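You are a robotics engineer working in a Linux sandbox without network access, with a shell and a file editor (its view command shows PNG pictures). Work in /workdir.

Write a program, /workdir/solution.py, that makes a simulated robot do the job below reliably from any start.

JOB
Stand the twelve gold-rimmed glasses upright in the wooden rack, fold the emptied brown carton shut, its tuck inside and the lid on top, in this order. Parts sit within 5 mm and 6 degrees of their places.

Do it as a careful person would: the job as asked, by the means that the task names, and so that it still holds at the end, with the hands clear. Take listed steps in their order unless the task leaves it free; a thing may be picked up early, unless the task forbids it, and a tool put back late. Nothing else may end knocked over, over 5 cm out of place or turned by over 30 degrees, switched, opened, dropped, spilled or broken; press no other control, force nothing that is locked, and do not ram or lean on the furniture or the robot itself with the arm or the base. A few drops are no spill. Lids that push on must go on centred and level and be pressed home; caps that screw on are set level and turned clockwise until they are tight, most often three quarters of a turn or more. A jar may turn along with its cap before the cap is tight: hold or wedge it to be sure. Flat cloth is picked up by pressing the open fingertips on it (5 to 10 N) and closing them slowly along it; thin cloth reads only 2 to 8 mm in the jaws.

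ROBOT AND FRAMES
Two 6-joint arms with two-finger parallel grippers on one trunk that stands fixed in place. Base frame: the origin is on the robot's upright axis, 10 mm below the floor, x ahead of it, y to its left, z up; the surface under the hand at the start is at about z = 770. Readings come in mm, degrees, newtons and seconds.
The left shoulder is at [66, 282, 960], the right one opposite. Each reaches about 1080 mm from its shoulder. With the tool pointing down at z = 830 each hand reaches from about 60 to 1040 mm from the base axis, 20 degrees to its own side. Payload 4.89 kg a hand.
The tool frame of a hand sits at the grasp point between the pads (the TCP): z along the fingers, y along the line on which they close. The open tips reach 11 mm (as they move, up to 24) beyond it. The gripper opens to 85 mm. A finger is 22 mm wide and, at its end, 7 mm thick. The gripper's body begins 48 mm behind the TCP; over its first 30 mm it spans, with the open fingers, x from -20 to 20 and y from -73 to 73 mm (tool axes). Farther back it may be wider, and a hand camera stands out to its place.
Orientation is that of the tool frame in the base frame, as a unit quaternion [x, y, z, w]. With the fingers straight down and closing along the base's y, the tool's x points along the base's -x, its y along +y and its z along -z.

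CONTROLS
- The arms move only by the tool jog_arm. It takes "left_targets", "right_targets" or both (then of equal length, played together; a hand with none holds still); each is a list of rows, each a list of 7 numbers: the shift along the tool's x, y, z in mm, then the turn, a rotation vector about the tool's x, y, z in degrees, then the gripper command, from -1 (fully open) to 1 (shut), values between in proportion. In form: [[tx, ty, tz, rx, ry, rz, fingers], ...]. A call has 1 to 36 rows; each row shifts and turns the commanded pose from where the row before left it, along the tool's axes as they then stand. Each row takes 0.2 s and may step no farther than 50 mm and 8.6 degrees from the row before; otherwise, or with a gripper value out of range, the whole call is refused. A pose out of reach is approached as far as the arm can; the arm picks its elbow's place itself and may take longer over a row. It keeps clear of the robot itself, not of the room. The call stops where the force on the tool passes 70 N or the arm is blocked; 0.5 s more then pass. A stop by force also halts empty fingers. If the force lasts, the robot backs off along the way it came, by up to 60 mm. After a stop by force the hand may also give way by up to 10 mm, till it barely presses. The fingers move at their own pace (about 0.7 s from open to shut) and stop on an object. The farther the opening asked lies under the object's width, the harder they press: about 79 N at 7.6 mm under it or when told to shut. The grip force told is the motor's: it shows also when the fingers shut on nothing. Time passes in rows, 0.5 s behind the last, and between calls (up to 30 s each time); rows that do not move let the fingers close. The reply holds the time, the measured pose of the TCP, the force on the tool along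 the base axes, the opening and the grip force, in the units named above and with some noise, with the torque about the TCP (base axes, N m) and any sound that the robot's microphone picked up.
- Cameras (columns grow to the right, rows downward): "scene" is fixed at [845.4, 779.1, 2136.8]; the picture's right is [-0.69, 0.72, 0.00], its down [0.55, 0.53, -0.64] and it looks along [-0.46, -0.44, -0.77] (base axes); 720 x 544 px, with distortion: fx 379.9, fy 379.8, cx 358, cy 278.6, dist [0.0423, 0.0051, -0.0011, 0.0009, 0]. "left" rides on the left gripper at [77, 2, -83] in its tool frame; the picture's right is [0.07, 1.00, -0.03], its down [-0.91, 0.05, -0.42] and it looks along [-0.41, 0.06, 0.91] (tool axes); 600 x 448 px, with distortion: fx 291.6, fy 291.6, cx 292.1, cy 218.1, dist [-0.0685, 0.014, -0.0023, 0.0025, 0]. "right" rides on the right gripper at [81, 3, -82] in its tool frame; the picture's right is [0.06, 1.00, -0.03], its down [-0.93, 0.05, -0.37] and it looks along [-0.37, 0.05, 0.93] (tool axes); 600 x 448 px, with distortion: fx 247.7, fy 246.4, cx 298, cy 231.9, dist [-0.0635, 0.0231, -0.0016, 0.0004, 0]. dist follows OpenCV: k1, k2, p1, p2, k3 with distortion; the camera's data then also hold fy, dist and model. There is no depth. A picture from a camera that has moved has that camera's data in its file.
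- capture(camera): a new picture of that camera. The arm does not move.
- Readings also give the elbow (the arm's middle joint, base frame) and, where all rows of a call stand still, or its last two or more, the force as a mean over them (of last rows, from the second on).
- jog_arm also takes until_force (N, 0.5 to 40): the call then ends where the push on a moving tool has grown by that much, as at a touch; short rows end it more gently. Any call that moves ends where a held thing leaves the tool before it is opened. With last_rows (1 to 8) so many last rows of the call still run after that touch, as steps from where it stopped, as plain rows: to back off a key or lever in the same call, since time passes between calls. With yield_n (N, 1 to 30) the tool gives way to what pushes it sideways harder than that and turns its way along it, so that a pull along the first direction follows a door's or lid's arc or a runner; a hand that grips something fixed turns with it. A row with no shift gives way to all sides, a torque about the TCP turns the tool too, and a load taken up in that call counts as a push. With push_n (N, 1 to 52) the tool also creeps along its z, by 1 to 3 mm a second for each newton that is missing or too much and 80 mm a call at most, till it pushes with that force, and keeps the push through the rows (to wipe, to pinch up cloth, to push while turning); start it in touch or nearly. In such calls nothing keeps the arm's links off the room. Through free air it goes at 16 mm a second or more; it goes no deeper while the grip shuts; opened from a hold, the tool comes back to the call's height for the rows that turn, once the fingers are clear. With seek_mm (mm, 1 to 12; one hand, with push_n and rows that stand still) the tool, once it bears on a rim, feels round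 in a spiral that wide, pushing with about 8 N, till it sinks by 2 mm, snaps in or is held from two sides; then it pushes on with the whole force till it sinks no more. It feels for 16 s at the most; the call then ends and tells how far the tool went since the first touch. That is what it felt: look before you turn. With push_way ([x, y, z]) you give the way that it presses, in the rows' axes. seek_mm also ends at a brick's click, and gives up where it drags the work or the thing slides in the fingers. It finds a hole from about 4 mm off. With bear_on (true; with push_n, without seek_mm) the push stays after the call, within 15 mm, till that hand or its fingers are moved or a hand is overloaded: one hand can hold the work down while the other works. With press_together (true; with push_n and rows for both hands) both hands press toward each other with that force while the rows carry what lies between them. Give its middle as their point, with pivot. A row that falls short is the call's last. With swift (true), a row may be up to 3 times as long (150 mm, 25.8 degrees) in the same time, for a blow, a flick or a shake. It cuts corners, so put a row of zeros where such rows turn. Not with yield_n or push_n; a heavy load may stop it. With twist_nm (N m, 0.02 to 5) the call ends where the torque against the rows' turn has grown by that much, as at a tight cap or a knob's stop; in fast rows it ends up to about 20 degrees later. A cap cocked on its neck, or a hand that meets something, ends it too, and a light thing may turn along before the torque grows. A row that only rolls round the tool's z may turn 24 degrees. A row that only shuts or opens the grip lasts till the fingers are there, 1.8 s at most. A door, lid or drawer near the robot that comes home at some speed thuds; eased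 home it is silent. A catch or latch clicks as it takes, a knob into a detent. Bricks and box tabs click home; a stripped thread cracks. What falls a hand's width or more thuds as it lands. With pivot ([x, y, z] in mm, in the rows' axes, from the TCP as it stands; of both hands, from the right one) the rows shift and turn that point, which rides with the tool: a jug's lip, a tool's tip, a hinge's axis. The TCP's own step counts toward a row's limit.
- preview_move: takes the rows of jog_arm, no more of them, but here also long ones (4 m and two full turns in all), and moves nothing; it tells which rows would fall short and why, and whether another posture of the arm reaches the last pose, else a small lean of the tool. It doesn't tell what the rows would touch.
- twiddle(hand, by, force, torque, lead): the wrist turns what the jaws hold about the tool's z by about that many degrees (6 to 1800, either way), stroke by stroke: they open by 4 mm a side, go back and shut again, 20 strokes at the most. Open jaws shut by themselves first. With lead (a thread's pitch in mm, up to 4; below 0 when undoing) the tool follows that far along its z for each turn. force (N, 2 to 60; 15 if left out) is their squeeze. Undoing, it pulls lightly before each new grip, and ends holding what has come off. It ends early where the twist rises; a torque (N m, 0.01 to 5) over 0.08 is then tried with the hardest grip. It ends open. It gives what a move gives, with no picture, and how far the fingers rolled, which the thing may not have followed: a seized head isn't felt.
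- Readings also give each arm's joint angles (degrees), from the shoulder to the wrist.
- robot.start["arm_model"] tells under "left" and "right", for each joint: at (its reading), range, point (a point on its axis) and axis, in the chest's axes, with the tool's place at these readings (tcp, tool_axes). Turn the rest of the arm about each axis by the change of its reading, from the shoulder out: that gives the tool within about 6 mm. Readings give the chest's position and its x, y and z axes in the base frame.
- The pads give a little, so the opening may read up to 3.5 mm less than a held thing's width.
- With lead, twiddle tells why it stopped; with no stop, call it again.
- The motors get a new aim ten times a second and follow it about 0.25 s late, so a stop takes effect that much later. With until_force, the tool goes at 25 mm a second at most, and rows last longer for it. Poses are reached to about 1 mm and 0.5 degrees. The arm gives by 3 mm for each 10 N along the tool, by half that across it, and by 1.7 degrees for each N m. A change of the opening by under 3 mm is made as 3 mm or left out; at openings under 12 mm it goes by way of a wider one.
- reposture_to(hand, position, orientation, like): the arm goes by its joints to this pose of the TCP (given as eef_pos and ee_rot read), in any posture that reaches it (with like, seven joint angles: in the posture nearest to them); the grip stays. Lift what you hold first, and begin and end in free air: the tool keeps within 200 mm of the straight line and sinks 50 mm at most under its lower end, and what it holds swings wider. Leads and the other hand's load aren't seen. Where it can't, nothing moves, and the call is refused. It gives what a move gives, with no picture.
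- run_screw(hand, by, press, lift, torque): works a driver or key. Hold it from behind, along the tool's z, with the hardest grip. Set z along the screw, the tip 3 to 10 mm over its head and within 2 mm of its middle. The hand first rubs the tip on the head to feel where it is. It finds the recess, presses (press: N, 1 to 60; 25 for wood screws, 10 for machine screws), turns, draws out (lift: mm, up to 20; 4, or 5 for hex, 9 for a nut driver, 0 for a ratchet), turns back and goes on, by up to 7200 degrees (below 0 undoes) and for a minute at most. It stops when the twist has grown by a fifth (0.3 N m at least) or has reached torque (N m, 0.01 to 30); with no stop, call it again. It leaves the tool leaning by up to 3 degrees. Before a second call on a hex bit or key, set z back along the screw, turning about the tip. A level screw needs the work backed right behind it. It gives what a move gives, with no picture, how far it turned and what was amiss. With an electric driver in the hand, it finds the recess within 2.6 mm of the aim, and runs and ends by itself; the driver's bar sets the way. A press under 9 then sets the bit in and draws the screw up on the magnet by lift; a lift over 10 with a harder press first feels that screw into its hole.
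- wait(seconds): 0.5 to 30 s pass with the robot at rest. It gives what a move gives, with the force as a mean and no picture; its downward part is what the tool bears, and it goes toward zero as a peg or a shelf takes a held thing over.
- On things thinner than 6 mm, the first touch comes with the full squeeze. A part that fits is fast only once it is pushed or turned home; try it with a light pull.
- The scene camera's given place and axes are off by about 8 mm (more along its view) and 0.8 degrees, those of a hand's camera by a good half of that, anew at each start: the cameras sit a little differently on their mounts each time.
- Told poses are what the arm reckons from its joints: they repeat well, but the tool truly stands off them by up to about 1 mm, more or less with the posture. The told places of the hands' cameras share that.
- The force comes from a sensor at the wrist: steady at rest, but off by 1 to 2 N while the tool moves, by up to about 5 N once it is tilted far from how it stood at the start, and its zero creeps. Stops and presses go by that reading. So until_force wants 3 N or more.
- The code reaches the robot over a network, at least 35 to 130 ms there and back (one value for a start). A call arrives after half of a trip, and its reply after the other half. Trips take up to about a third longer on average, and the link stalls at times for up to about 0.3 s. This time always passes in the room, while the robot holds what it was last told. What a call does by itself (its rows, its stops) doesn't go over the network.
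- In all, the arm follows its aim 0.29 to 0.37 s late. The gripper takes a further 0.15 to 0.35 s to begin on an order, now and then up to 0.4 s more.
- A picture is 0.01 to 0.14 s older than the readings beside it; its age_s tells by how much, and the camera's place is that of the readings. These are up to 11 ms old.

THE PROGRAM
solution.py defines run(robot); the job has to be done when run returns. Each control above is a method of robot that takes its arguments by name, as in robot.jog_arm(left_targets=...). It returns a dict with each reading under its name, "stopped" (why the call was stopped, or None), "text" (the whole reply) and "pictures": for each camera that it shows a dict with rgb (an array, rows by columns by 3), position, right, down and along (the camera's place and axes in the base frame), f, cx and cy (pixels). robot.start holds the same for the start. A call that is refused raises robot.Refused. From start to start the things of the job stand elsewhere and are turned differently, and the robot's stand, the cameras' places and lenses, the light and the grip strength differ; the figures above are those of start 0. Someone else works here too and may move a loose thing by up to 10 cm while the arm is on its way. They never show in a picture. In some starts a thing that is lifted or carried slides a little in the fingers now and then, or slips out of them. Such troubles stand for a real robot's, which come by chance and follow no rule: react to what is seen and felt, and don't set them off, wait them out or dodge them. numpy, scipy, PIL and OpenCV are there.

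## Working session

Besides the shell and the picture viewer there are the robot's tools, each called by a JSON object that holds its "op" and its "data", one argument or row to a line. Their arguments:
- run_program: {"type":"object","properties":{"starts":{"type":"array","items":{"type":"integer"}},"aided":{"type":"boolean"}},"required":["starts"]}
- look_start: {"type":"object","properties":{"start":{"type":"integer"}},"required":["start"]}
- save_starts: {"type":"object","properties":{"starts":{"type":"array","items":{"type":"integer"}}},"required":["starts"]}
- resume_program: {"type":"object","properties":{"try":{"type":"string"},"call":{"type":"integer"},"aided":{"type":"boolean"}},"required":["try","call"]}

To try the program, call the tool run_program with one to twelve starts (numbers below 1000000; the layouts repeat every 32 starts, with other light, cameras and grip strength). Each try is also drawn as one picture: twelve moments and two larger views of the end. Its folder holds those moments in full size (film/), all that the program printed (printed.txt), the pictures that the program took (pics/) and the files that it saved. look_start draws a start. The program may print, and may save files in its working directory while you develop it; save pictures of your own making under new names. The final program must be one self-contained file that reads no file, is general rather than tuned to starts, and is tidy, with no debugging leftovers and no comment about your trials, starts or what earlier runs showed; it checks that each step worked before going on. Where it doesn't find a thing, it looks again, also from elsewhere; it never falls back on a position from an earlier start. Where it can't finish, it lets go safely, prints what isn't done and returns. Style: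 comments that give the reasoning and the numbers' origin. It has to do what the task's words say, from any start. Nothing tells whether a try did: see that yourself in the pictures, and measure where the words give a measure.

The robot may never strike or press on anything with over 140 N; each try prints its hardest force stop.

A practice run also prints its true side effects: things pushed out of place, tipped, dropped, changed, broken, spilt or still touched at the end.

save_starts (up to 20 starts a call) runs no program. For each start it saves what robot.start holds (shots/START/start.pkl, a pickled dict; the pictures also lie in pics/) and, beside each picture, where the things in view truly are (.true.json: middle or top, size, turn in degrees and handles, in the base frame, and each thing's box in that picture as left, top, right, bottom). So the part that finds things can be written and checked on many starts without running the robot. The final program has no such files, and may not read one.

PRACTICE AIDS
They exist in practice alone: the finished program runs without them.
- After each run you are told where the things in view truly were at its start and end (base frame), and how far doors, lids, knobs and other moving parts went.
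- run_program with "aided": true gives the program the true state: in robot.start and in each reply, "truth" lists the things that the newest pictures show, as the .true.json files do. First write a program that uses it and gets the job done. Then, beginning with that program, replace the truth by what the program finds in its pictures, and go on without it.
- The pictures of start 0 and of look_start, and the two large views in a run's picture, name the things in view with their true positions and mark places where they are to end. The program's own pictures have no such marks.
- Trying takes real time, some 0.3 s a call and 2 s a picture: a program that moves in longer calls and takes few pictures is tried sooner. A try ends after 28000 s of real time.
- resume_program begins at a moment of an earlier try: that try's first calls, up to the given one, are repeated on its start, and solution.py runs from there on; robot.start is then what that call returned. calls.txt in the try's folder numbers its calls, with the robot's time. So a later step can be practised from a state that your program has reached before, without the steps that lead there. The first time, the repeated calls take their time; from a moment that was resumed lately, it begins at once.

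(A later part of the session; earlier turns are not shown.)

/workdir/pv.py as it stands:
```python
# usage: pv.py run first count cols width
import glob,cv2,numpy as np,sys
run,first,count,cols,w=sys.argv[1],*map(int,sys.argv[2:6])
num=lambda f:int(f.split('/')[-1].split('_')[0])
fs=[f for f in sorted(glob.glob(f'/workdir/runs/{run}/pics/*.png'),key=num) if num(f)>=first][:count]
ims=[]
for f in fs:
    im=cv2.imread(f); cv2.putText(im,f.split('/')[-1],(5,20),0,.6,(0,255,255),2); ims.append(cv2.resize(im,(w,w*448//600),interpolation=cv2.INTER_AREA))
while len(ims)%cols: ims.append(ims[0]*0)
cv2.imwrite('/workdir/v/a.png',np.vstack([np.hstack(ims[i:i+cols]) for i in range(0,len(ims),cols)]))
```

{"op": "run_program", "data": {
  "starts": [224,225,226,227,228,229,230,231,232,233,234,235]
}}

```text
start 224: the program ran to its end; ended at 938 s after 390 calls; force stops 0; side effects: none; picture: runs/120_start224/film.png
truly, at the start (base frame, mm): wooden glass rack middle [694.0, -105.0, 778.0], turned -74.0 degrees; gold-rimmed shot glass middle [853.0, 236.0, 803.0], turned -93.0 degrees; gold-rimmed shot glass middle [850.0, 185.0, 803.0], turned -93.0 degrees; gold-rimmed shot glass middle [848.0, 134.0, 803.0], turned -93.0 degrees; gold-rimmed shot glass middle [845.0, 83.0, 803.0], turned -93.0 degrees; gold-rimmed shot glass middle [800.0, 239.0, 803.0], turned -93.0 degrees; gold-rimmed shot glass middle [798.0, 188.0, 803.0], turned -93.0 degrees; gold-rimmed shot glass middle [795.0, 137.0, 803.0], turned -93.0 degrees; gold-rimmed shot glass middle [792.0, 85.0, 803.0], turned -93.0 degrees; gold-rimmed shot glass middle [747.0, 242.0, 803.0], turned -93.0 degrees; gold-rimmed shot glass middle [745.0, 191.0, 803.0], turned -93.0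 degrees; gold-rimmed shot glass middle [742.0, 139.0, 803.0], turned -93.0 degrees; gold-rimmed shot glass middle [739.0, 88.0, 803.0], turned -93.0 degrees; brown carton middle [796.0, 162.0, 802.0], turned -93.0 degrees; kitchen scale tare button middle [664.0, 374.0, 789.0], slid to -0.0 (shut 0.0, open 2.0); kitchen scale middle [687.0, 474.0, 778.0], turned -46.0 degrees
truly, at the end (base frame, mm): wooden glass rack middle [597.0, 127.0, 849.0], turned 0.0 degrees; gold-rimmed shot glass middle [628.0, 66.0, 880.0], turned -20.0 degrees; gold-rimmed shot glass middle [689.0, 67.0, 880.0], turned 141.0 degrees; gold-rimmed shot glass middle [627.0, 127.0, 880.0], turned -4.0 degrees; gold-rimmed shot glass middle [690.0, 128.0, 880.0], turned 140.0 degrees; gold-rimmed shot glass middle [566.0, 127.0, 880.0], turned 158.0 degrees; gold-rimmed shot glass middle [505.0, 190.0, 880.0], turned -20.0 degrees; gold-rimmed shot glass middle [689.0, 190.0, 880.0], turned 140.0 degrees; gold-rimmed shot glass middle [567.0, 65.0, 880.0], turned -20.0 degrees; gold-rimmed shot glass middle [504.0, 128.0, 880.0], turned -18.0 degrees; gold-rimmed shot glass middle [629.0, 189.0, 880.0], turned 141.0 degrees; gold-rimmed shot glass middle [505.0, 66.0, 880.0], turned -21.0 degrees; gold-rimmed shot glass middle [565.0, 190.0, 880.0], turned 138.0 degrees; brown carton middle [619.0, 169.0, 802.0], turned -90.0 degrees; brown carton top flap middle [564.0, 169.0, 837.0], turned to -0.0 degrees (shut 0.0, open 100.0); brown carton front wall middle [538.0, 169.0, 804.0], turned to 0.4 degrees (shut 0.0, open 90.0)
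truly, parts that move: kitchen scale tare button slides from 0 (shut) to 2 (open) mm: -0 at the start, -0 to -0 on the way, -0 at the end; brown carton lid turns from 0 (shut) to 100 (open) degrees: 60 at the start, -0 to 60.5 on the way, -0 at the end; brown carton slotted tuck turns from 0 (shut) to 80 (open) degrees: 40 at the start, -1.8 to 40.1 on the way, -1.4 at the end; brown carton back wall turns from 0 (shut) to 90 (open) degrees: 40.1 at the start, 40.1 to 42 on the way, 42 at the end; brown carton front wall turns from 0 (shut) to 90 (open) degrees: 90 at the start, 0.4 to 90 on the way, 0.4 at the end; brown carton top flap turns from 0 (shut) to 100 (open) degrees: 87.1 at the start, -0 to 91.1 on the way, -0 at the end
Done.

start 225: the program ran to its end; ended at 954 s after 407 calls; force stops 0; side effects: none; picture: runs/120_start225/film.png
truly, at the start (base frame, mm): wooden glass rack middle [757.0, -52.0, 770.0], turned -94.0 degrees; gold-rimmed shot glass middle [911.0, 290.0, 795.0], turned -107.0 degrees; gold-rimmed shot glass middle [896.0, 241.0, 795.0], turned -107.0 degrees; gold-rimmed shot glass middle [880.0, 191.0, 795.0], turned -107.0 degrees; gold-rimmed shot glass middle [864.0, 141.0, 795.0], turned -107.0 degrees; gold-rimmed shot glass middle [860.0, 306.0, 795.0], turned -107.0 degrees; gold-rimmed shot glass middle [845.0, 257.0, 795.0], turned -107.0 degrees; gold-rimmed shot glass middle [829.0, 207.0, 795.0], turned -107.0 degrees; gold-rimmed shot glass middle [813.0, 157.0, 795.0], turned -107.0 degrees; gold-rimmed shot glass middle [809.0, 322.0, 795.0], turned -107.0 degrees; gold-rimmed shot glass middle [794.0, 273.0, 795.0], turned -107.0 degrees; gold-rimmed shot glass middle [778.0,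 223.0, 795.0], turned -107.0 degrees; gold-rimmed shot glass middle [762.0, 173.0, 795.0], turned -107.0 degrees; brown carton middle [837.0, 232.0, 794.0], turned -107.0 degrees; kitchen scale tare button middle [705.0, 450.0, 780.0], slid to -0.0 (shut 0.0, open 2.0); brown carton slotted tuck middle [651.0, 290.0, 773.0], turned to 40.0 degrees (shut 0.0, open 80.0)
truly, at the end (base frame, mm): wooden glass rack middle [609.0, 172.0, 841.0], turned -1.0 degrees; gold-rimmed shot glass middle [701.0, 109.0, 873.0], turned -15.0 degrees; gold-rimmed shot glass middle [702.0, 172.0, 873.0], turned 142.0 degrees; gold-rimmed shot glass middle [638.0, 171.0, 873.0], turned -14.0 degrees; gold-rimmed shot glass middle [578.0, 172.0, 873.0], turned 136.0 degrees; gold-rimmed shot glass middle [703.0, 233.0, 873.0], turned 141.0 degrees; gold-rimmed shot glass middle [638.0, 109.0, 873.0], turned -14.0 degrees; gold-rimmed shot glass middle [640.0, 236.0, 873.0], turned 139.0 degrees; gold-rimmed shot glass middle [515.0, 173.0, 872.0], turned -15.0 degrees; gold-rimmed shot glass middle [577.0, 110.0, 872.0], turned -13.0 degrees; gold-rimmed shot glass middle [577.0, 237.0, 873.0], turned 141.0 degrees; gold-rimmed shot glass middle [514.0, 111.0, 872.0], turned -15.0 degrees; gold-rimmed shot glass middle [514.0, 236.0, 872.0], turned 140.0 degrees; brown carton middle [633.0, 212.0, 794.0], turned -91.0 degrees; brown carton top flap middle [577.0, 213.0, 829.0], turned to -0.0 degrees (shut 0.0, open 100.0); brown carton front wall middle [550.0, 213.0, 796.0], turned to 0.4 degrees (shut 0.0, open 90.0)
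truly, parts that move: kitchen scale tare button slides from 0 (shut) to 2 (open) mm: -0 at the start, -0 to -0 on the way, -0 at the end; brown carton slotted tuck turns from 0 (shut) to 80 (open) degrees: 40 at the start, 0.2 to 40.2 on the way, 1.8 at the end; brown carton lid turns from 0 (shut) to 100 (open) degrees: 60 at the start, -0 to 60.5 on the way, -0 at the end; brown carton top flap turns from 0 (shut) to 100 (open) degrees: 87.1 at the start, -0 to 91.3 on the way, -0 at the end; brown carton back wall turns from 0 (shut) to 90 (open) degrees: 40.1 at the start, 40.1 to 42.2 on the way, 42.2 at the end; brown carton front wall turns from 0 (shut) to 90 (open) degrees: 90 at the start, 0.4 to 90 on the way, 0.4 at the end
Done.

start 226: the program ran to its end; ended at 924 s after 397 calls; force stops 0; side effects: none; picture: runs/120_start226/film.png
truly, at the start (base frame, mm): wooden glass rack middle [736.0, -100.0, 765.0], turned -101.0 degrees; gold-rimmed shot glass middle [898.0, 244.0, 791.0], turned -101.0 degrees; gold-rimmed shot glass middle [888.0, 190.0, 791.0], turned -101.0 degrees; gold-rimmed shot glass middle [877.0, 136.0, 791.0], turned -101.0 degrees; gold-rimmed shot glass middle [867.0, 83.0, 791.0], turned -101.0 degrees; gold-rimmed shot glass middle [843.0, 255.0, 791.0], turned -101.0 degrees; gold-rimmed shot glass middle [833.0, 201.0, 791.0], turned -101.0 degrees; gold-rimmed shot glass middle [822.0, 147.0, 791.0], turned -101.0 degrees; gold-rimmed shot glass middle [812.0, 93.0, 791.0], turned -101.0 degrees; gold-rimmed shot glass middle [788.0, 265.0, 791.0], turned -101.0 degrees; gold-rimmed shot glass middle [777.0, 212.0, 791.0], turned -101.0 degrees; gold-rimmed shot glass middle [767.0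, 158.0, 791.0], turned -101.0 degrees; gold-rimmed shot glass middle [756.0, 104.0, 791.0], turned -101.0 degrees; brown carton middle [827.0, 174.0, 790.0], turned -101.0 degrees; kitchen scale tare button middle [639.0, 383.0, 774.0], slid to -0.0 (shut 0.0, open 2.0); kitchen scale middle [717.0, 448.0, 764.0], turned -83.0 degrees
truly, at the end (base frame, mm): wooden glass rack middle [595.0, 143.0, 840.0], turned 0.0 degrees; gold-rimmed shot glass middle [693.0, 77.0, 873.0], turned -1.0 degrees; gold-rimmed shot glass middle [695.0, 142.0, 873.0], turned 139.0 degrees; gold-rimmed shot glass middle [627.0, 142.0, 874.0], turned -12.0 degrees; gold-rimmed shot glass middle [564.0, 142.0, 873.0], turned 130.0 degrees; gold-rimmed shot glass middle [695.0, 208.0, 873.0], turned 138.0 degrees; gold-rimmed shot glass middle [497.0, 145.0, 873.0], turned -1.0 degrees; gold-rimmed shot glass middle [628.0, 210.0, 873.0], turned 137.0 degrees; gold-rimmed shot glass middle [627.0, 78.0, 873.0], turned 0.0 degrees; gold-rimmed shot glass middle [561.0, 79.0, 873.0], turned 0.0 degrees; gold-rimmed shot glass middle [563.0, 210.0, 873.0], turned 138.0 degrees; gold-rimmed shot glass middle [496.0, 78.0, 873.0], turned 1.0 degrees; gold-rimmed shot glass middle [496.0, 212.0, 873.0], turned 139.0 degrees; brown carton middle [618.0, 186.0, 790.0], turned -90.0 degrees; brown carton top flap middle [559.0, 186.0, 828.0], turned to -0.0 degrees (shut 0.0, open 100.0); brown carton front wall middle [531.0, 187.0, 792.0], turned to 0.4 degrees (shut 0.0, open 90.0)
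truly, parts that move: kitchen scale tare button slides from 0 (shut) to 2 (open) mm: -0 at the start, -0 to -0 on the way, -0 at the end; brown carton lid turns from 0 (shut) to 100 (open) degrees: 60 at the start, -0 to 60.6 on the way, -0 at the end; brown carton front wall turns from 0 (shut) to 90 (open) degrees: 90 at the start, 0.4 to 90 on the way, 0.4 at the end; brown carton slotted tuck turns from 0 (shut) to 80 (open) degrees: 40 at the start, -0.5 to 40.2 on the way, 3.5 at the end; brown carton back wall turns from 0 (shut) to 90 (open) degrees: 40.2 at the start, 40.2 to 42.3 on the way, 42.3 at the end; brown carton top flap turns from 0 (shut) to 100 (open) degrees: 87.1 at the start, -0 to 89.8 on the way, -0 at the end
Done.

start 227: the program ran to its end; ended at 950 s after 395 calls; force stops 0; side effects: none; picture: runs/120_start227/film.png
truly, at the start (base frame, mm): wooden glass rack middle [670.0, -179.0, 762.0], turned -96.0 degrees; gold-rimmed shot glass middle [841.0, 163.0, 789.0], turned -94.0 degrees; gold-rimmed shot glass middle [838.0, 108.0, 789.0], turned -94.0 degrees; gold-rimmed shot glass middle [834.0, 52.0, 789.0], turned -94.0 degrees; gold-rimmed shot glass middle [831.0, -3.0, 789.0], turned -94.0 degrees; gold-rimmed shot glass middle [784.0, 167.0, 789.0], turned -94.0 degrees; gold-rimmed shot glass middle [781.0, 111.0, 789.0], turned -94.0 degrees; gold-rimmed shot glass middle [777.0, 56.0, 789.0], turned -94.0 degrees; gold-rimmed shot glass middle [774.0, 0.0, 789.0], turned -94.0 degrees; gold-rimmed shot glass middle [727.0, 170.0, 789.0], turned -94.0 degrees; gold-rimmed shot glass middle [724.0, 115.0, 789.0], turned -94.0 degrees; gold-rimmed shot glass middle [720.0, 59.0, 789.0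], turned -94.0 degrees; gold-rimmed shot glass middle [717.0, 4.0, 789.0], turned -94.0 degrees; brown carton middle [779.0, 84.0, 787.0], turned -94.0 degrees; brown carton slotted tuck middle [571.0, 97.0, 765.0], turned to 40.0 degrees (shut 0.0, open 80.0); kitchen scale tare button middle [612.0, 327.0, 771.0], slid to -0.0 (shut 0.0, open 2.0)
truly, at the end (base frame, mm): wooden glass rack middle [570.0, 60.0, 838.0], turned 0.0 degrees; gold-rimmed shot glass middle [469.0, 128.0, 871.0], turned 2.0 degrees; gold-rimmed shot glass middle [669.0, -6.0, 872.0], turned 145.0 degrees; gold-rimmed shot glass middle [602.0, 59.0, 872.0], turned -5.0 degrees; gold-rimmed shot glass middle [670.0, 60.0, 873.0], turned 149.0 degrees; gold-rimmed shot glass middle [536.0, 61.0, 872.0], turned 134.0 degrees; gold-rimmed shot glass middle [604.0, -6.0, 872.0], turned 2.0 degrees; gold-rimmed shot glass middle [670.0, 128.0, 872.0], turned 140.0 degrees; gold-rimmed shot glass middle [470.0, 61.0, 871.0], turned 2.0 degrees; gold-rimmed shot glass middle [536.0, -5.0, 871.0], turned 2.0 degrees; gold-rimmed shot glass middle [603.0, 128.0, 872.0], turned 141.0 degrees; gold-rimmed shot glass middle [469.0, -6.0, 871.0], turned 2.0 degrees; gold-rimmed shot glass middle [537.0, 127.0, 872.0], turned 140.0 degrees; brown carton middle [592.0, 103.0, 787.0], turned -91.0 degrees; kitchen scale tare button middle [612.0, 327.0, 771.0], slid to -0.0 (shut 0.0, open 2.0); brown carton top flap middle [532.0, 103.0, 825.0], turned to -0.0 degrees (shut 0.0, open 100.0)
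truly, parts that move: brown carton slotted tuck turns from 0 (shut) to 80 (open) degrees: 40 at the start, -2.6 to 40.2 on the way, -1.2 at the end; kitchen scale tare button slides from 0 (shut) to 2 (open) mm: -0 at the start, -0 to -0 on the way, -0 at the end; brown carton lid turns from 0 (shut) to 100 (open) degrees: 60 at the start, -0 to 60.6 on the way, -0 at the end; brown carton back wall turns from 0 (shut) to 90 (open) degrees: 40.3 at the start, 40.3 to 42.8 on the way, 42.8 at the end; brown carton front wall turns from 0 (shut) to 90 (open) degrees: 90 at the start, 90 to 90 on the way, 90 at the end; brown carton top flap turns from 0 (shut) to 100 (open) degrees: 87.1 at the start, -0 to 91.3 on the way, -0 at the end
Done.

start 228: the program ran to its end; ended at 964 s after 403 calls; force stops 0; side effects: none; picture: runs/120_start228/film.png
truly, at the start (base frame, mm): wooden glass rack middle [763.0, 11.0, 774.0], turned -86.0 degrees; gold-rimmed shot glass middle [838.0, 375.0, 800.0], turned -85.0 degrees; gold-rimmed shot glass middle [844.0, 321.0, 800.0], turned -85.0 degrees; gold-rimmed shot glass middle [849.0, 267.0, 800.0], turned -85.0 degrees; gold-rimmed shot glass middle [854.0, 213.0, 800.0], turned -85.0 degrees; gold-rimmed shot glass middle [783.0, 370.0, 800.0], turned -85.0 degrees; gold-rimmed shot glass middle [788.0, 316.0, 800.0], turned -85.0 degrees; gold-rimmed shot glass middle [793.0, 262.0, 800.0], turned -85.0 degrees; gold-rimmed shot glass middle [798.0, 208.0, 800.0], turned -85.0 degrees; gold-rimmed shot glass middle [727.0, 365.0, 800.0], turned -85.0 degrees; gold-rimmed shot glass middle [732.0, 311.0, 800.0], turned -85.0 degrees; gold-rimmed shot glass middle [737.0, 256.0, 800.0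], turned -85.0 degrees; gold-rimmed shot glass middle [743.0, 202.0, 800.0], turned -85.0 degrees; brown carton middle [791.0, 289.0, 799.0], turned -85.0 degrees; kitchen scale tare button middle [626.0, 467.0, 784.0], slid to -0.0 (shut 0.0, open 2.0); kitchen scale middle [645.0, 568.0, 773.0], turned -43.0 degrees
truly, at the end (base frame, mm): wooden glass rack middle [595.0, 220.0, 849.0], turned 5.0 degrees; gold-rimmed shot glass middle [492.0, 277.0, 881.0], turned 7.0 degrees; gold-rimmed shot glass middle [699.0, 164.0, 882.0], turned 146.0 degrees; gold-rimmed shot glass middle [626.0, 222.0, 881.0], turned 4.0 degrees; gold-rimmed shot glass middle [694.0, 229.0, 882.0], turned 145.0 degrees; gold-rimmed shot glass middle [562.0, 217.0, 881.0], turned 141.0 degrees; gold-rimmed shot glass middle [633.0, 158.0, 881.0], turned 6.0 degrees; gold-rimmed shot glass middle [686.0, 293.0, 882.0], turned 145.0 degrees; gold-rimmed shot glass middle [497.0, 212.0, 881.0], turned 8.0 degrees; gold-rimmed shot glass middle [568.0, 152.0, 881.0], turned 7.0 degrees; gold-rimmed shot glass middle [622.0, 287.0, 881.0], turned 146.0 degrees; gold-rimmed shot glass middle [503.0, 146.0, 881.0], turned 7.0 degrees; gold-rimmed shot glass middle [556.0, 281.0, 881.0], turned 145.0 degrees; brown carton middle [614.0, 265.0, 799.0], turned -85.0 degrees; brown carton top flap middle [556.0, 260.0, 836.0], turned to -0.0 degrees (shut 0.0, open 100.0); brown carton front wall middle [528.0, 258.0, 801.0], turned to 0.4 degrees (shut 0.0, open 90.0)
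truly, parts that move: kitchen scale tare button slides from 0 (shut) to 2 (open) mm: -0 at the start, -0 to -0 on the way, -0 at the end; brown carton lid turns from 0 (shut) to 100 (open) degrees: 60 at the start, -0 to 60.7 on the way, -0 at the end; brown carton slotted tuck turns from 0 (shut) to 80 (open) degrees: 40 at the start, -1.7 to 40.2 on the way, 0.6 at the end; brown carton top flap turns from 0 (shut) to 100 (open) degrees: 87.1 at the start, -0 to 91.3 on the way, -0 at the end; brown carton back wall turns from 0 (shut) to 90 (open) degrees: 40.2 at the start, 40.2 to 42.4 on the way, 42.4 at the end; brown carton front wall turns from 0 (shut) to 90 (open) degrees: 90 at the start, 0.4 to 90 on the way, 0.4 at the end
Done.

start 229: the program ran to its end; ended at 928 s after 390 calls; force stops 0; side effects: none; picture: runs/120_start229/film.png
truly, at the start (base frame, mm): wooden glass rack middle [678.0, -113.0, 778.0], turned -87.0 degrees; gold-rimmed shot glass middle [837.0, 233.0, 802.0], turned -89.0 degrees; gold-rimmed shot glass middle [837.0, 183.0, 802.0], turned -89.0 degrees; gold-rimmed shot glass middle [838.0, 133.0, 802.0], turned -89.0 degrees; gold-rimmed shot glass middle [839.0, 83.0, 802.0], turned -89.0 degrees; gold-rimmed shot glass middle [785.0, 232.0, 802.0], turned -89.0 degrees; gold-rimmed shot glass middle [786.0, 182.0, 802.0], turned -89.0 degrees; gold-rimmed shot glass middle [786.0, 132.0, 802.0], turned -89.0 degrees; gold-rimmed shot glass middle [787.0, 82.0, 802.0], turned -89.0 degrees; gold-rimmed shot glass middle [733.0, 232.0, 802.0], turned -89.0 degrees; gold-rimmed shot glass middle [734.0, 182.0, 802.0], turned -89.0 degrees; gold-rimmed shot glass middle [735.0, 131.0, 802.0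], turned -89.0 degrees; gold-rimmed shot glass middle [735.0, 81.0, 802.0], turned -89.0 degrees; brown carton middle [786.0, 157.0, 801.0], turned -89.0 degrees; kitchen scale tare button middle [603.0, 420.0, 788.0], slid to -0.0 (shut 0.0, open 2.0); kitchen scale middle [689.0, 475.0, 778.0], turned -90.0 degrees
truly, at the end (base frame, mm): wooden glass rack middle [600.0, 96.0, 847.0], turned 0.0 degrees; gold-rimmed shot glass middle [510.0, 158.0, 877.0], turned -4.0 degrees; gold-rimmed shot glass middle [689.0, 36.0, 877.0], turned 143.0 degrees; gold-rimmed shot glass middle [629.0, 35.0, 877.0], turned -3.0 degrees; gold-rimmed shot glass middle [691.0, 96.0, 877.0], turned 139.0 degrees; gold-rimmed shot glass middle [570.0, 95.0, 877.0], turned 148.0 degrees; gold-rimmed shot glass middle [630.0, 96.0, 877.0], turned 2.0 degrees; gold-rimmed shot glass middle [689.0, 156.0, 877.0], turned 143.0 degrees; gold-rimmed shot glass middle [509.0, 94.0, 877.0], turned -2.0 degrees; gold-rimmed shot glass middle [569.0, 36.0, 877.0], turned -3.0 degrees; gold-rimmed shot glass middle [630.0, 156.0, 877.0], turned 144.0 degrees; gold-rimmed shot glass middle [509.0, 36.0, 876.0], turned -2.0 degrees; gold-rimmed shot glass middle [569.0, 155.0, 877.0], turned 139.0 degrees; brown carton middle [623.0, 137.0, 801.0], turned -90.0 degrees; brown carton top flap middle [569.0, 137.0, 835.0], turned to -0.0 degrees (shut 0.0, open 100.0); brown carton front wall middle [543.0, 137.0, 803.0], turned to 0.4 degrees (shut 0.0, open 90.0)
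truly, parts that move: kitchen scale tare button slides from 0 (shut) to 2 (open) mm: -0 at the start, -0 to -0 on the way, -0 at the end; brown carton lid turns from 0 (shut) to 100 (open) degrees: 60 at the start, -0 to 60.5 on the way, -0 at the end; brown carton slotted tuck turns from 0 (shut) to 80 (open) degrees: 40 at the start, -1.2 to 40.1 on the way, -1 at the end; brown carton front wall turns from 0 (shut) to 90 (open) degrees: 90 at the start, 0.4 to 90 on the way, 0.4 at the end; brown carton top flap turns from 0 (shut) to 100 (open) degrees: 87 at the start, -0 to 91.3 on the way, -0 at the end; brown carton back wall turns from 0 (shut) to 90 (open) degrees: 40.1 at the start, 40.1 to 41.9 on the way, 41.9 at the end
Done.

start 230: the program ran to its end; ended at 1018 s after 419 calls; force stops 0; side effects: none; picture: runs/120_start230/film.png
truly, at the start (base frame, mm): wooden glass rack middle [711.0, -20.0, 761.0], turned -72.0 degrees; gold-rimmed shot glass middle [834.0, 348.0, 787.0], turned -94.0 degrees; gold-rimmed shot glass middle [830.0, 293.0, 787.0], turned -95.0 degrees; gold-rimmed shot glass middle [825.0, 238.0, 787.0], turned -94.0 degrees; gold-rimmed shot glass middle [821.0, 183.0, 787.0], turned -95.0 degrees; gold-rimmed shot glass middle [778.0, 352.0, 787.0], turned -95.0 degrees; gold-rimmed shot glass middle [773.0, 297.0, 787.0], turned -94.0 degrees; gold-rimmed shot glass middle [769.0, 242.0, 787.0], turned -95.0 degrees; gold-rimmed shot glass middle [765.0, 187.0, 787.0], turned -94.0 degrees; gold-rimmed shot glass middle [721.0, 356.0, 787.0], turned -94.0 degrees; gold-rimmed shot glass middle [717.0, 302.0, 787.0], turned -95.0 degrees; gold-rimmed shot glass middle [712.0, 247.0, 787.0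], turned -94.0 degrees; gold-rimmed shot glass middle [708.0, 192.0, 787.0], turned -95.0 degrees; brown carton middle [771.0, 270.0, 786.0], turned -94.0 degrees; brown carton slotted tuck middle [565.0, 286.0, 764.0], turned to 40.0 degrees (shut 0.0, open 80.0); brown carton top flap middle [586.0, 284.0, 755.0], turned to 87.1 degrees (shut 0.0, open 100.0)
truly, at the end (base frame, mm): wooden glass rack middle [584.0, 231.0, 836.0], turned 0.0 degrees; gold-rimmed shot glass middle [617.0, 164.0, 869.0], turned -22.0 degrees; gold-rimmed shot glass middle [684.0, 164.0, 869.0], turned 143.0 degrees; gold-rimmed shot glass middle [617.0, 231.0, 869.0], turned -4.0 degrees; gold-rimmed shot glass middle [684.0, 230.0, 870.0], turned 141.0 degrees; gold-rimmed shot glass middle [550.0, 231.0, 869.0], turned 157.0 degrees; gold-rimmed shot glass middle [486.0, 299.0, 869.0], turned -24.0 degrees; gold-rimmed shot glass middle [685.0, 297.0, 870.0], turned 140.0 degrees; gold-rimmed shot glass middle [551.0, 164.0, 869.0], turned -22.0 degrees; gold-rimmed shot glass middle [485.0, 232.0, 869.0], turned -23.0 degrees; gold-rimmed shot glass middle [618.0, 297.0, 869.0], turned 139.0 degrees; gold-rimmed shot glass middle [484.0, 165.0, 869.0], turned -23.0 degrees; gold-rimmed shot glass middle [551.0, 298.0, 869.0], turned 141.0 degrees; brown carton middle [607.0, 273.0, 786.0], turned -90.0 degrees; brown carton top flap middle [548.0, 273.0, 824.0], turned to -0.0 degrees (shut 0.0, open 100.0); brown carton front wall middle [520.0, 273.0, 788.0], turned to 0.4 degrees (shut 0.0, open 90.0)
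truly, parts that move: brown carton slotted tuck turns from 0 (shut) to 80 (open) degrees: 40 at the start, -1.3 to 40.2 on the way, 0.8 at the end; brown carton top flap turns from 0 (shut) to 100 (open) degrees: 87.1 at the start, -0 to 91.2 on the way, -0 at the end; brown carton lid turns from 0 (shut) to 100 (open) degrees: 60 at the start, -0 to 60.7 on the way, -0 at the end; brown carton back wall turns from 0 (shut) to 90 (open) degrees: 40.2 at the start, 40.2 to 42.5 on the way, 42.5 at the end; brown carton front wall turns from 0 (shut) to 90 (open) degrees: 90 at the start, 0.4 to 90 on the way, 0.4 at the end
Trouble: stopped in row 6 (left hand): the held thing left the tool; the commanded pose is now the measured one
Done.

start 231: the program ran to its end; ended at 946 s after 392 calls; force stops 0; side effects: none; picture: runs/120_start231/film.png
truly, at the start (base frame, mm): wooden glass rack middle [655.0, -73.0, 767.0], turned -88.0 degrees; gold-rimmed shot glass middle [794.0, 294.0, 792.0], turned -90.0 degrees; gold-rimmed shot glass middle [794.0, 241.0, 792.0], turned -90.0 degrees; gold-rimmed shot glass middle [794.0, 188.0, 792.0], turned -90.0 degrees; gold-rimmed shot glass middle [794.0, 136.0, 792.0], turned -90.0 degrees; gold-rimmed shot glass middle [740.0, 294.0, 792.0], turned -90.0 degrees; gold-rimmed shot glass middle [740.0, 241.0, 792.0], turned -90.0 degrees; gold-rimmed shot glass middle [740.0, 188.0, 792.0], turned -90.0 degrees; gold-rimmed shot glass middle [740.0, 136.0, 792.0], turned -90.0 degrees; gold-rimmed shot glass middle [686.0, 294.0, 792.0], turned -90.0 degrees; gold-rimmed shot glass middle [686.0, 241.0, 792.0], turned -90.0 degrees; gold-rimmed shot glass middle [686.0, 189.0, 792.0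], turned -90.0 degrees; gold-rimmed shot glass middle [685.0, 136.0, 792.0], turned -90.0 degrees; brown carton middle [740.0, 215.0, 791.0], turned -90.0 degrees; kitchen scale tare button middle [556.0, 481.0, 776.0], slid to -0.0 (shut 0.0, open 2.0); kitchen scale middle [653.0, 511.0, 766.0], turned -106.0 degrees
truly, at the end (base frame, mm): wooden glass rack middle [578.0, 147.0, 839.0], turned 0.0 degrees; gold-rimmed shot glass middle [484.0, 211.0, 870.0], turned -2.0 degrees; gold-rimmed shot glass middle [672.0, 84.0, 871.0], turned 139.0 degrees; gold-rimmed shot glass middle [609.0, 148.0, 871.0], turned 1.0 degrees; gold-rimmed shot glass middle [674.0, 146.0, 871.0], turned 140.0 degrees; gold-rimmed shot glass middle [546.0, 147.0, 871.0], turned 141.0 degrees; gold-rimmed shot glass middle [609.0, 85.0, 871.0], turned -2.0 degrees; gold-rimmed shot glass middle [674.0, 210.0, 871.0], turned 140.0 degrees; gold-rimmed shot glass middle [483.0, 148.0, 870.0], turned -3.0 degrees; gold-rimmed shot glass middle [547.0, 86.0, 870.0], turned -2.0 degrees; gold-rimmed shot glass middle [610.0, 210.0, 871.0], turned 143.0 degrees; gold-rimmed shot glass middle [484.0, 85.0, 870.0], turned -3.0 degrees; gold-rimmed shot glass middle [547.0, 211.0, 871.0], turned 140.0 degrees; brown carton middle [601.0, 189.0, 791.0], turned -90.0 degrees; brown carton top flap middle [544.0, 190.0, 827.0], turned to -0.0 degrees (shut 0.0, open 100.0); brown carton front wall middle [517.0, 190.0, 793.0], turned to 0.4 degrees (shut 0.0, open 90.0)
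truly, parts that move: kitchen scale tare button slides from 0 (shut) to 2 (open) mm: -0 at the start, -0 to -0 on the way, -0 at the end; brown carton lid turns from 0 (shut) to 100 (open) degrees: 60 at the start, -0 to 60.5 on the way, -0 at the end; brown carton front wall turns from 0 (shut) to 90 (open) degrees: 90 at the start, 0.4 to 90 on the way, 0.4 at the end; brown carton slotted tuck turns from 0 (shut) to 80 (open) degrees: 40 at the start, -0.7 to 40.2 on the way, 2.3 at the end; brown carton top flap turns from 0 (shut) to 100 (open) degrees: 87.1 at the start, -0 to 91.1 on the way, -0 at the end; brown carton back wall turns from 0 (shut) to 90 (open) degrees: 40.1 at the start, 40.1 to 42.2 on the way, 42.2 at the end
Done.

start 232: the program ran to its end; ended at 931 s after 393 calls; force stops 0; side effects: none; picture: runs/120_start232/film.png
truly, at the start (base frame, mm): wooden glass rack middle [747.0, -97.0, 763.0], turned -97.0 degrees; gold-rimmed shot glass middle [847.0, 270.0, 787.0], turned -84.0 degrees; gold-rimmed shot glass middle [852.0, 220.0, 787.0], turned -84.0 degrees; gold-rimmed shot glass middle [857.0, 170.0, 787.0], turned -84.0 degrees; gold-rimmed shot glass middle [863.0, 120.0, 787.0], turned -84.0 degrees; gold-rimmed shot glass middle [795.0, 265.0, 787.0], turned -84.0 degrees; gold-rimmed shot glass middle [800.0, 215.0, 787.0], turned -84.0 degrees; gold-rimmed shot glass middle [806.0, 165.0, 787.0], turned -84.0 degrees; gold-rimmed shot glass middle [811.0, 115.0, 787.0], turned -84.0 degrees; gold-rimmed shot glass middle [744.0, 260.0, 787.0], turned -84.0 degrees; gold-rimmed shot glass middle [749.0, 209.0, 787.0], turned -84.0 degrees; gold-rimmed shot glass middle [754.0, 159.0,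 787.0], turned -84.0 degrees; gold-rimmed shot glass middle [759.0, 109.0, 787.0], turned -84.0 degrees; brown carton middle [803.0, 190.0, 786.0], turned -84.0 degrees; kitchen scale tare button middle [653.0, 446.0, 773.0], slid to -0.0 (shut 0.0, open 2.0); brown carton slotted tuck middle [615.0, 170.0, 766.0], turned to 40.0 degrees (shut 0.0, open 80.0)
truly, at the end (base frame, mm): wooden glass rack middle [653.0, 120.0, 832.0], turned 11.0 degrees; gold-rimmed shot glass middle [753.0, 78.0, 863.0], turned 25.0 degrees; gold-rimmed shot glass middle [741.0, 139.0, 863.0], turned 155.0 degrees; gold-rimmed shot glass middle [683.0, 124.0, 863.0], turned 8.0 degrees; gold-rimmed shot glass middle [623.0, 114.0, 863.0], turned 133.0 degrees; gold-rimmed shot glass middle [731.0, 198.0, 863.0], turned 151.0 degrees; gold-rimmed shot glass middle [695.0, 67.0, 863.0], turned 25.0 degrees; gold-rimmed shot glass middle [670.0, 184.0, 863.0], turned 153.0 degrees; gold-rimmed shot glass middle [564.0, 102.0, 862.0], turned 26.0 degrees; gold-rimmed shot glass middle [636.0, 55.0, 863.0], turned 24.0 degrees; gold-rimmed shot glass middle [610.0, 173.0, 863.0], turned 160.0 degrees; gold-rimmed shot glass middle [576.0, 44.0, 862.0], turned 25.0 degrees; gold-rimmed shot glass middle [552.0, 162.0, 862.0], turned 153.0 degrees; brown carton middle [665.0, 164.0, 786.0], turned -79.0 degrees; brown carton top flap middle [611.0, 154.0, 821.0], turned to -0.0 degrees (shut 0.0, open 100.0); brown carton front wall middle [586.0, 149.0, 788.0], turned to 0.4 degrees (shut 0.0, open 90.0)
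truly, parts that move: kitchen scale tare button slides from 0 (shut) to 2 (open) mm: -0 at the start, -0 to -0 on the way, -0 at the end; brown carton slotted tuck turns from 0 (shut) to 80 (open) degrees: 40 at the start, -5.4 to 40.1 on the way, 0.3 at the end; brown carton lid turns from 0 (shut) to 100 (open) degrees: 60 at the start, -0 to 60.5 on the way, -0 at the end; brown carton top flap turns from 0 (shut) to 100 (open) degrees: 87 at the start, -0 to 91.4 on the way, -0 at the end; brown carton front wall turns from 0 (shut) to 90 (open) degrees: 90 at the start, 0.4 to 90 on the way, 0.4 at the end; brown carton back wall turns from 0 (shut) to 90 (open) degrees: 40.1 at the start, 40.1 to 41.9 on the way, 41.9 at the end
Done.

start 233: the program ran to its end; ended at 2435 s after 1013 calls; force stops 0; side effects: none; picture: runs/120_start233/film.png
truly, at the start (base frame, mm): wooden glass rack middle [593.0, -119.0, 769.0], turned -89.0 degrees; gold-rimmed shot glass middle [724.0, 232.0, 793.0], turned -89.0 degrees; gold-rimmed shot glass middle [725.0, 182.0, 793.0], turned -89.0 degrees; gold-rimmed shot glass middle [726.0, 131.0, 793.0], turned -89.0 degrees; gold-rimmed shot glass middle [728.0, 81.0, 793.0], turned -89.0 degrees; gold-rimmed shot glass middle [672.0, 231.0, 793.0], turned -89.0 degrees; gold-rimmed shot glass middle [673.0, 180.0, 793.0], turned -89.0 degrees; gold-rimmed shot glass middle [675.0, 130.0, 793.0], turned -89.0 degrees; gold-rimmed shot glass middle [676.0, 80.0, 793.0], turned -89.0 degrees; gold-rimmed shot glass middle [620.0, 229.0, 793.0], turned -89.0 degrees; gold-rimmed shot glass middle [622.0, 179.0, 793.0], turned -89.0 degrees; gold-rimmed shot glass middle [623.0, 129.0, 793.0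], turned -89.0 degrees; gold-rimmed shot glass middle [624.0, 78.0, 793.0], turned -89.0 degrees; brown carton middle [674.0, 155.0, 792.0], turned -89.0 degrees; measuring jug middle [826.0, -142.0, 833.0], turned -74.0 degrees; kitchen scale middle [562.0, 433.0, 769.0], turned -67.0 degrees
truly, at the end (base frame, mm): wooden glass rack middle [518.0, 83.0, 839.0], turned 1.0 degrees; gold-rimmed shot glass middle [425.0, 154.0, 865.0], turned 11.0 degrees; gold-rimmed shot glass middle [609.0, 26.0, 869.0], turned 144.0 degrees; gold-rimmed shot glass middle [549.0, 25.0, 869.0], turned 0.0 degrees; gold-rimmed shot glass middle [608.0, 87.0, 869.0], turned 142.0 degrees; gold-rimmed shot glass middle [548.0, 84.0, 869.0], turned 129.0 degrees; gold-rimmed shot glass middle [452.0, -151.0, 792.0], turned -4.0 degrees; gold-rimmed shot glass middle [606.0, 147.0, 869.0], turned 145.0 degrees; gold-rimmed shot glass middle [426.0, 82.0, 868.0], turned 1.0 degrees; gold-rimmed shot glass middle [488.0, 24.0, 869.0], turned -2.0 degrees; gold-rimmed shot glass middle [547.0, 146.0, 869.0], turned 151.0 degrees; gold-rimmed shot glass middle [427.0, 22.0, 868.0], turned 2.0 degrees; gold-rimmed shot glass middle [485.0, 145.0, 869.0], turned 141.0 degrees; brown carton middle [539.0, 124.0, 792.0], turned -89.0 degrees; kitchen scale tare button middle [505.0, 349.0, 780.0], slid to -0.0 (shut 0.0, open 2.0); brown carton top flap middle [485.0, 123.0, 827.0], turned to -0.0 degrees (shut 0.0, open 100.0)
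truly, parts that move: spare carton top flap turns from 0 (shut) to 100 (open) degrees: -0 at the start, -0 to -0 on the way, -0 at the end; brown carton lid turns from 0 (shut) to 100 (open) degrees: 60 at the start, -0 to 60.4 on the way, -0 at the end; kitchen scale tare button slides from 0 (shut) to 2 (open) mm: -0 at the start, -0 to -0 on the way, -0 at the end; brown carton front wall turns from 0 (shut) to 90 (open) degrees: 90 at the start, 90 to 90 on the way, 90 at the end; brown carton back wall turns from 0 (shut) to 90 (open) degrees: 40.1 at the start, 40.1 to 44 on the way, 44 at the end; brown carton slotted tuck turns from 0 (shut) to 80 (open) degrees: 40 at the start, -0.4 to 40.1 on the way, 2.5 at the end; brown carton top flap turns from 0 (shut) to 100 (open) degrees: 87.2 at the start, -0 to 91.2 on the way, -0 at the end
Trouble: stopped in row 6 (left hand): the held thing left the tool; the commanded pose is now the measured one
Trouble: stopped in row 6 (left hand): the held thing left the tool; the commanded pose is now the measured one
Trouble: stopped in row 8 (right hand): the held thing left the tool; the commanded pose is now the measured one
Trouble: a glass met something over its pocket
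Trouble: a pose was out of reach
Trouble: a glass met something over its pocket
Trouble: a glass met something over its pocket
Trouble: a glass met something over its pocket
Trouble: a glass met something over its pocket
Not done: 2 of the glasses are not in the rack

start 234: the program ran to its end; ended at 936 s after 394 calls; force stops 0; side effects: none; picture: runs/120_start234/film.png
truly, at the start (base frame, mm): wooden glass rack middle [742.0, 2.0, 768.0], turned -78.0 degrees; gold-rimmed shot glass middle [831.0, 376.0, 794.0], turned -78.0 degrees; gold-rimmed shot glass middle [842.0, 324.0, 794.0], turned -78.0 degrees; gold-rimmed shot glass middle [853.0, 272.0, 794.0], turned -78.0 degrees; gold-rimmed shot glass middle [863.0, 220.0, 794.0], turned -78.0 degrees; gold-rimmed shot glass middle [778.0, 365.0, 794.0], turned -78.0 degrees; gold-rimmed shot glass middle [788.0, 313.0, 794.0], turned -78.0 degrees; gold-rimmed shot glass middle [799.0, 261.0, 794.0], turned -78.0 degrees; gold-rimmed shot glass middle [810.0, 209.0, 794.0], turned -78.0 degrees; gold-rimmed shot glass middle [724.0, 353.0, 794.0], turned -78.0 degrees; gold-rimmed shot glass middle [735.0, 301.0, 794.0], turned -78.0 degrees; gold-rimmed shot glass middle [746.0, 250.0, 794.0], turned -78.0 degrees; gold-rimmed shot glass middle [756.0, 198.0, 794.0], turned -78.0 degrees; brown carton middle [794.0, 287.0, 793.0], turned -78.0 degrees; kitchen scale tare button middle [567.0, 502.0, 778.0], slid to -0.0 (shut 0.0, open 2.0); kitchen scale middle [654.0, 554.0, 768.0], turned -92.0 degrees
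truly, at the end (base frame, mm): wooden glass rack middle [615.0, 203.0, 841.0], turned 15.0 degrees; gold-rimmed shot glass middle [506.0, 240.0, 873.0], turned 14.0 degrees; gold-rimmed shot glass middle [725.0, 165.0, 873.0], turned 156.0 degrees; gold-rimmed shot glass middle [646.0, 211.0, 873.0], turned 13.0 degrees; gold-rimmed shot glass middle [708.0, 227.0, 873.0], turned 156.0 degrees; gold-rimmed shot glass middle [584.0, 194.0, 873.0], turned 152.0 degrees; gold-rimmed shot glass middle [662.0, 150.0, 873.0], turned 15.0 degrees; gold-rimmed shot glass middle [691.0, 289.0, 873.0], turned 156.0 degrees; gold-rimmed shot glass middle [522.0, 179.0, 873.0], turned 15.0 degrees; gold-rimmed shot glass middle [601.0, 133.0, 873.0], turned 16.0 degrees; gold-rimmed shot glass middle [630.0, 274.0, 873.0], turned 156.0 degrees; gold-rimmed shot glass middle [539.0, 117.0, 873.0], turned 15.0 degrees; gold-rimmed shot glass middle [567.0, 256.0, 873.0], turned 156.0 degrees; brown carton middle [626.0, 249.0, 793.0], turned -76.0 degrees; brown carton top flap middle [571.0, 235.0, 829.0], turned to -0.0 degrees (shut 0.0, open 100.0); brown carton front wall middle [545.0, 228.0, 795.0], turned to 0.4 degrees (shut 0.0, open 90.0)
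truly, parts that move: kitchen scale tare button slides from 0 (shut) to 2 (open) mm: -0 at the start, -0 to -0 on the way, -0 at the end; brown carton slotted tuck turns from 0 (shut) to 80 (open) degrees: 40 at the start, -2.8 to 40.2 on the way, 0.3 at the end; brown carton top flap turns from 0 (shut) to 100 (open) degrees: 87.1 at the start, -0 to 91.3 on the way, -0 at the end; brown carton lid turns from 0 (shut) to 100 (open) degrees: 60 at the start, -0 to 60.6 on the way, -0 at the end; brown carton front wall turns from 0 (shut) to 90 (open) degrees: 90 at the start, 0.4 to 90 on the way, 0.4 at the end; brown carton back wall turns from 0 (shut) to 90 (open) degrees: 40.2 at the start, 40.2 to 42.2 on the way, 42.2 at the end
Done.

start 235: the program ran to its end; ended at 963 s after 397 calls; force stops 0; side effects: none; picture: runs/120_start235/film.png
truly, at the start (base frame, mm): wooden glass rack middle [727.0, -133.0, 778.0], turned -113.0 degrees; gold-rimmed shot glass middle [912.0, 199.0, 804.0], turned -113.0 degrees; gold-rimmed shot glass middle [891.0, 149.0, 804.0], turned -113.0 degrees; gold-rimmed shot glass middle [870.0, 99.0, 804.0], turned -113.0 degrees; gold-rimmed shot glass middle [849.0, 48.0, 804.0], turned -113.0 degrees; gold-rimmed shot glass middle [860.0, 220.0, 804.0], turned -113.0 degrees; gold-rimmed shot glass middle [839.0, 170.0, 804.0], turned -113.0 degrees; gold-rimmed shot glass middle [818.0, 120.0, 804.0], turned -113.0 degrees; gold-rimmed shot glass middle [797.0, 70.0, 804.0], turned -113.0 degrees; gold-rimmed shot glass middle [808.0, 242.0, 804.0], turned -113.0 degrees; gold-rimmed shot glass middle [788.0, 192.0, 804.0], turned -113.0 degrees; gold-rimmed shot glass middle [767.0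, 142.0, 804.0], turned -113.0 degrees; gold-rimmed shot glass middle [746.0, 92.0, 804.0], turned -113.0 degrees; brown carton middle [829.0, 145.0, 803.0], turned -113.0 degrees; kitchen scale tare button middle [624.0, 368.0, 787.0], slid to -0.0 (shut 0.0, open 2.0); brown carton slotted tuck middle [641.0, 224.0, 781.0], turned to 40.0 degrees (shut 0.0, open 80.0)
truly, at the end (base frame, mm): wooden glass rack middle [595.0, 121.0, 852.0], turned -1.0 degrees; gold-rimmed shot glass middle [627.0, 122.0, 885.0], turned -22.0 degrees; gold-rimmed shot glass middle [693.0, 120.0, 885.0], turned 138.0 degrees; gold-rimmed shot glass middle [497.0, 124.0, 885.0], turned -1.0 degrees; gold-rimmed shot glass middle [562.0, 121.0, 885.0], turned 114.0 degrees; gold-rimmed shot glass middle [695.0, 185.0, 885.0], turned 139.0 degrees; gold-rimmed shot glass middle [693.0, 54.0, 885.0], turned -1.0 degrees; gold-rimmed shot glass middle [630.0, 186.0, 885.0], turned 139.0 degrees; gold-rimmed shot glass middle [628.0, 55.0, 885.0], turned -1.0 degrees; gold-rimmed shot glass middle [560.0, 57.0, 885.0], turned -1.0 degrees; gold-rimmed shot glass middle [565.0, 188.0, 885.0], turned 140.0 degrees; gold-rimmed shot glass middle [497.0, 58.0, 885.0], turned -1.0 degrees; gold-rimmed shot glass middle [500.0, 187.0, 885.0], turned 140.0 degrees; brown carton middle [620.0, 162.0, 803.0], turned -91.0 degrees; brown carton top flap middle [561.0, 163.0, 840.0], turned to -0.0 degrees (shut 0.0, open 100.0); brown carton front wall middle [534.0, 164.0, 805.0], turned to 0.4 degrees (shut 0.0, open 90.0)
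truly, parts that move: kitchen scale tare button slides from 0 (shut) to 2 (open) mm: -0 at the start, -0 to -0 on the way, -0 at the end; brown carton slotted tuck turns from 0 (shut) to 80 (open) degrees: 40 at the start, -0.5 to 40.2 on the way, 1.9 at the end; brown carton lid turns from 0 (shut) to 100 (open) degrees: 60 at the start, -0 to 60.6 on the way, -0 at the end; brown carton back wall turns from 0 (shut) to 90 (open) degrees: 40.2 at the start, 40.2 to 42.3 on the way, 42.3 at the end; brown carton top flap turns from 0 (shut) to 100 (open) degrees: 87.1 at the start, -0 to 89.4 on the way, -0 at the end; brown carton front wall turns from 0 (shut) to 90 (open) degrees: 90 at the start, 0.4 to 90 on the way, 0.4 at the end
Done.
```

```bash
cd /workdir && ls runs/120_start233/pics/*.png | wc -l && python3 pv.py 120_start233 440 80 10 190
```

```text
327
```

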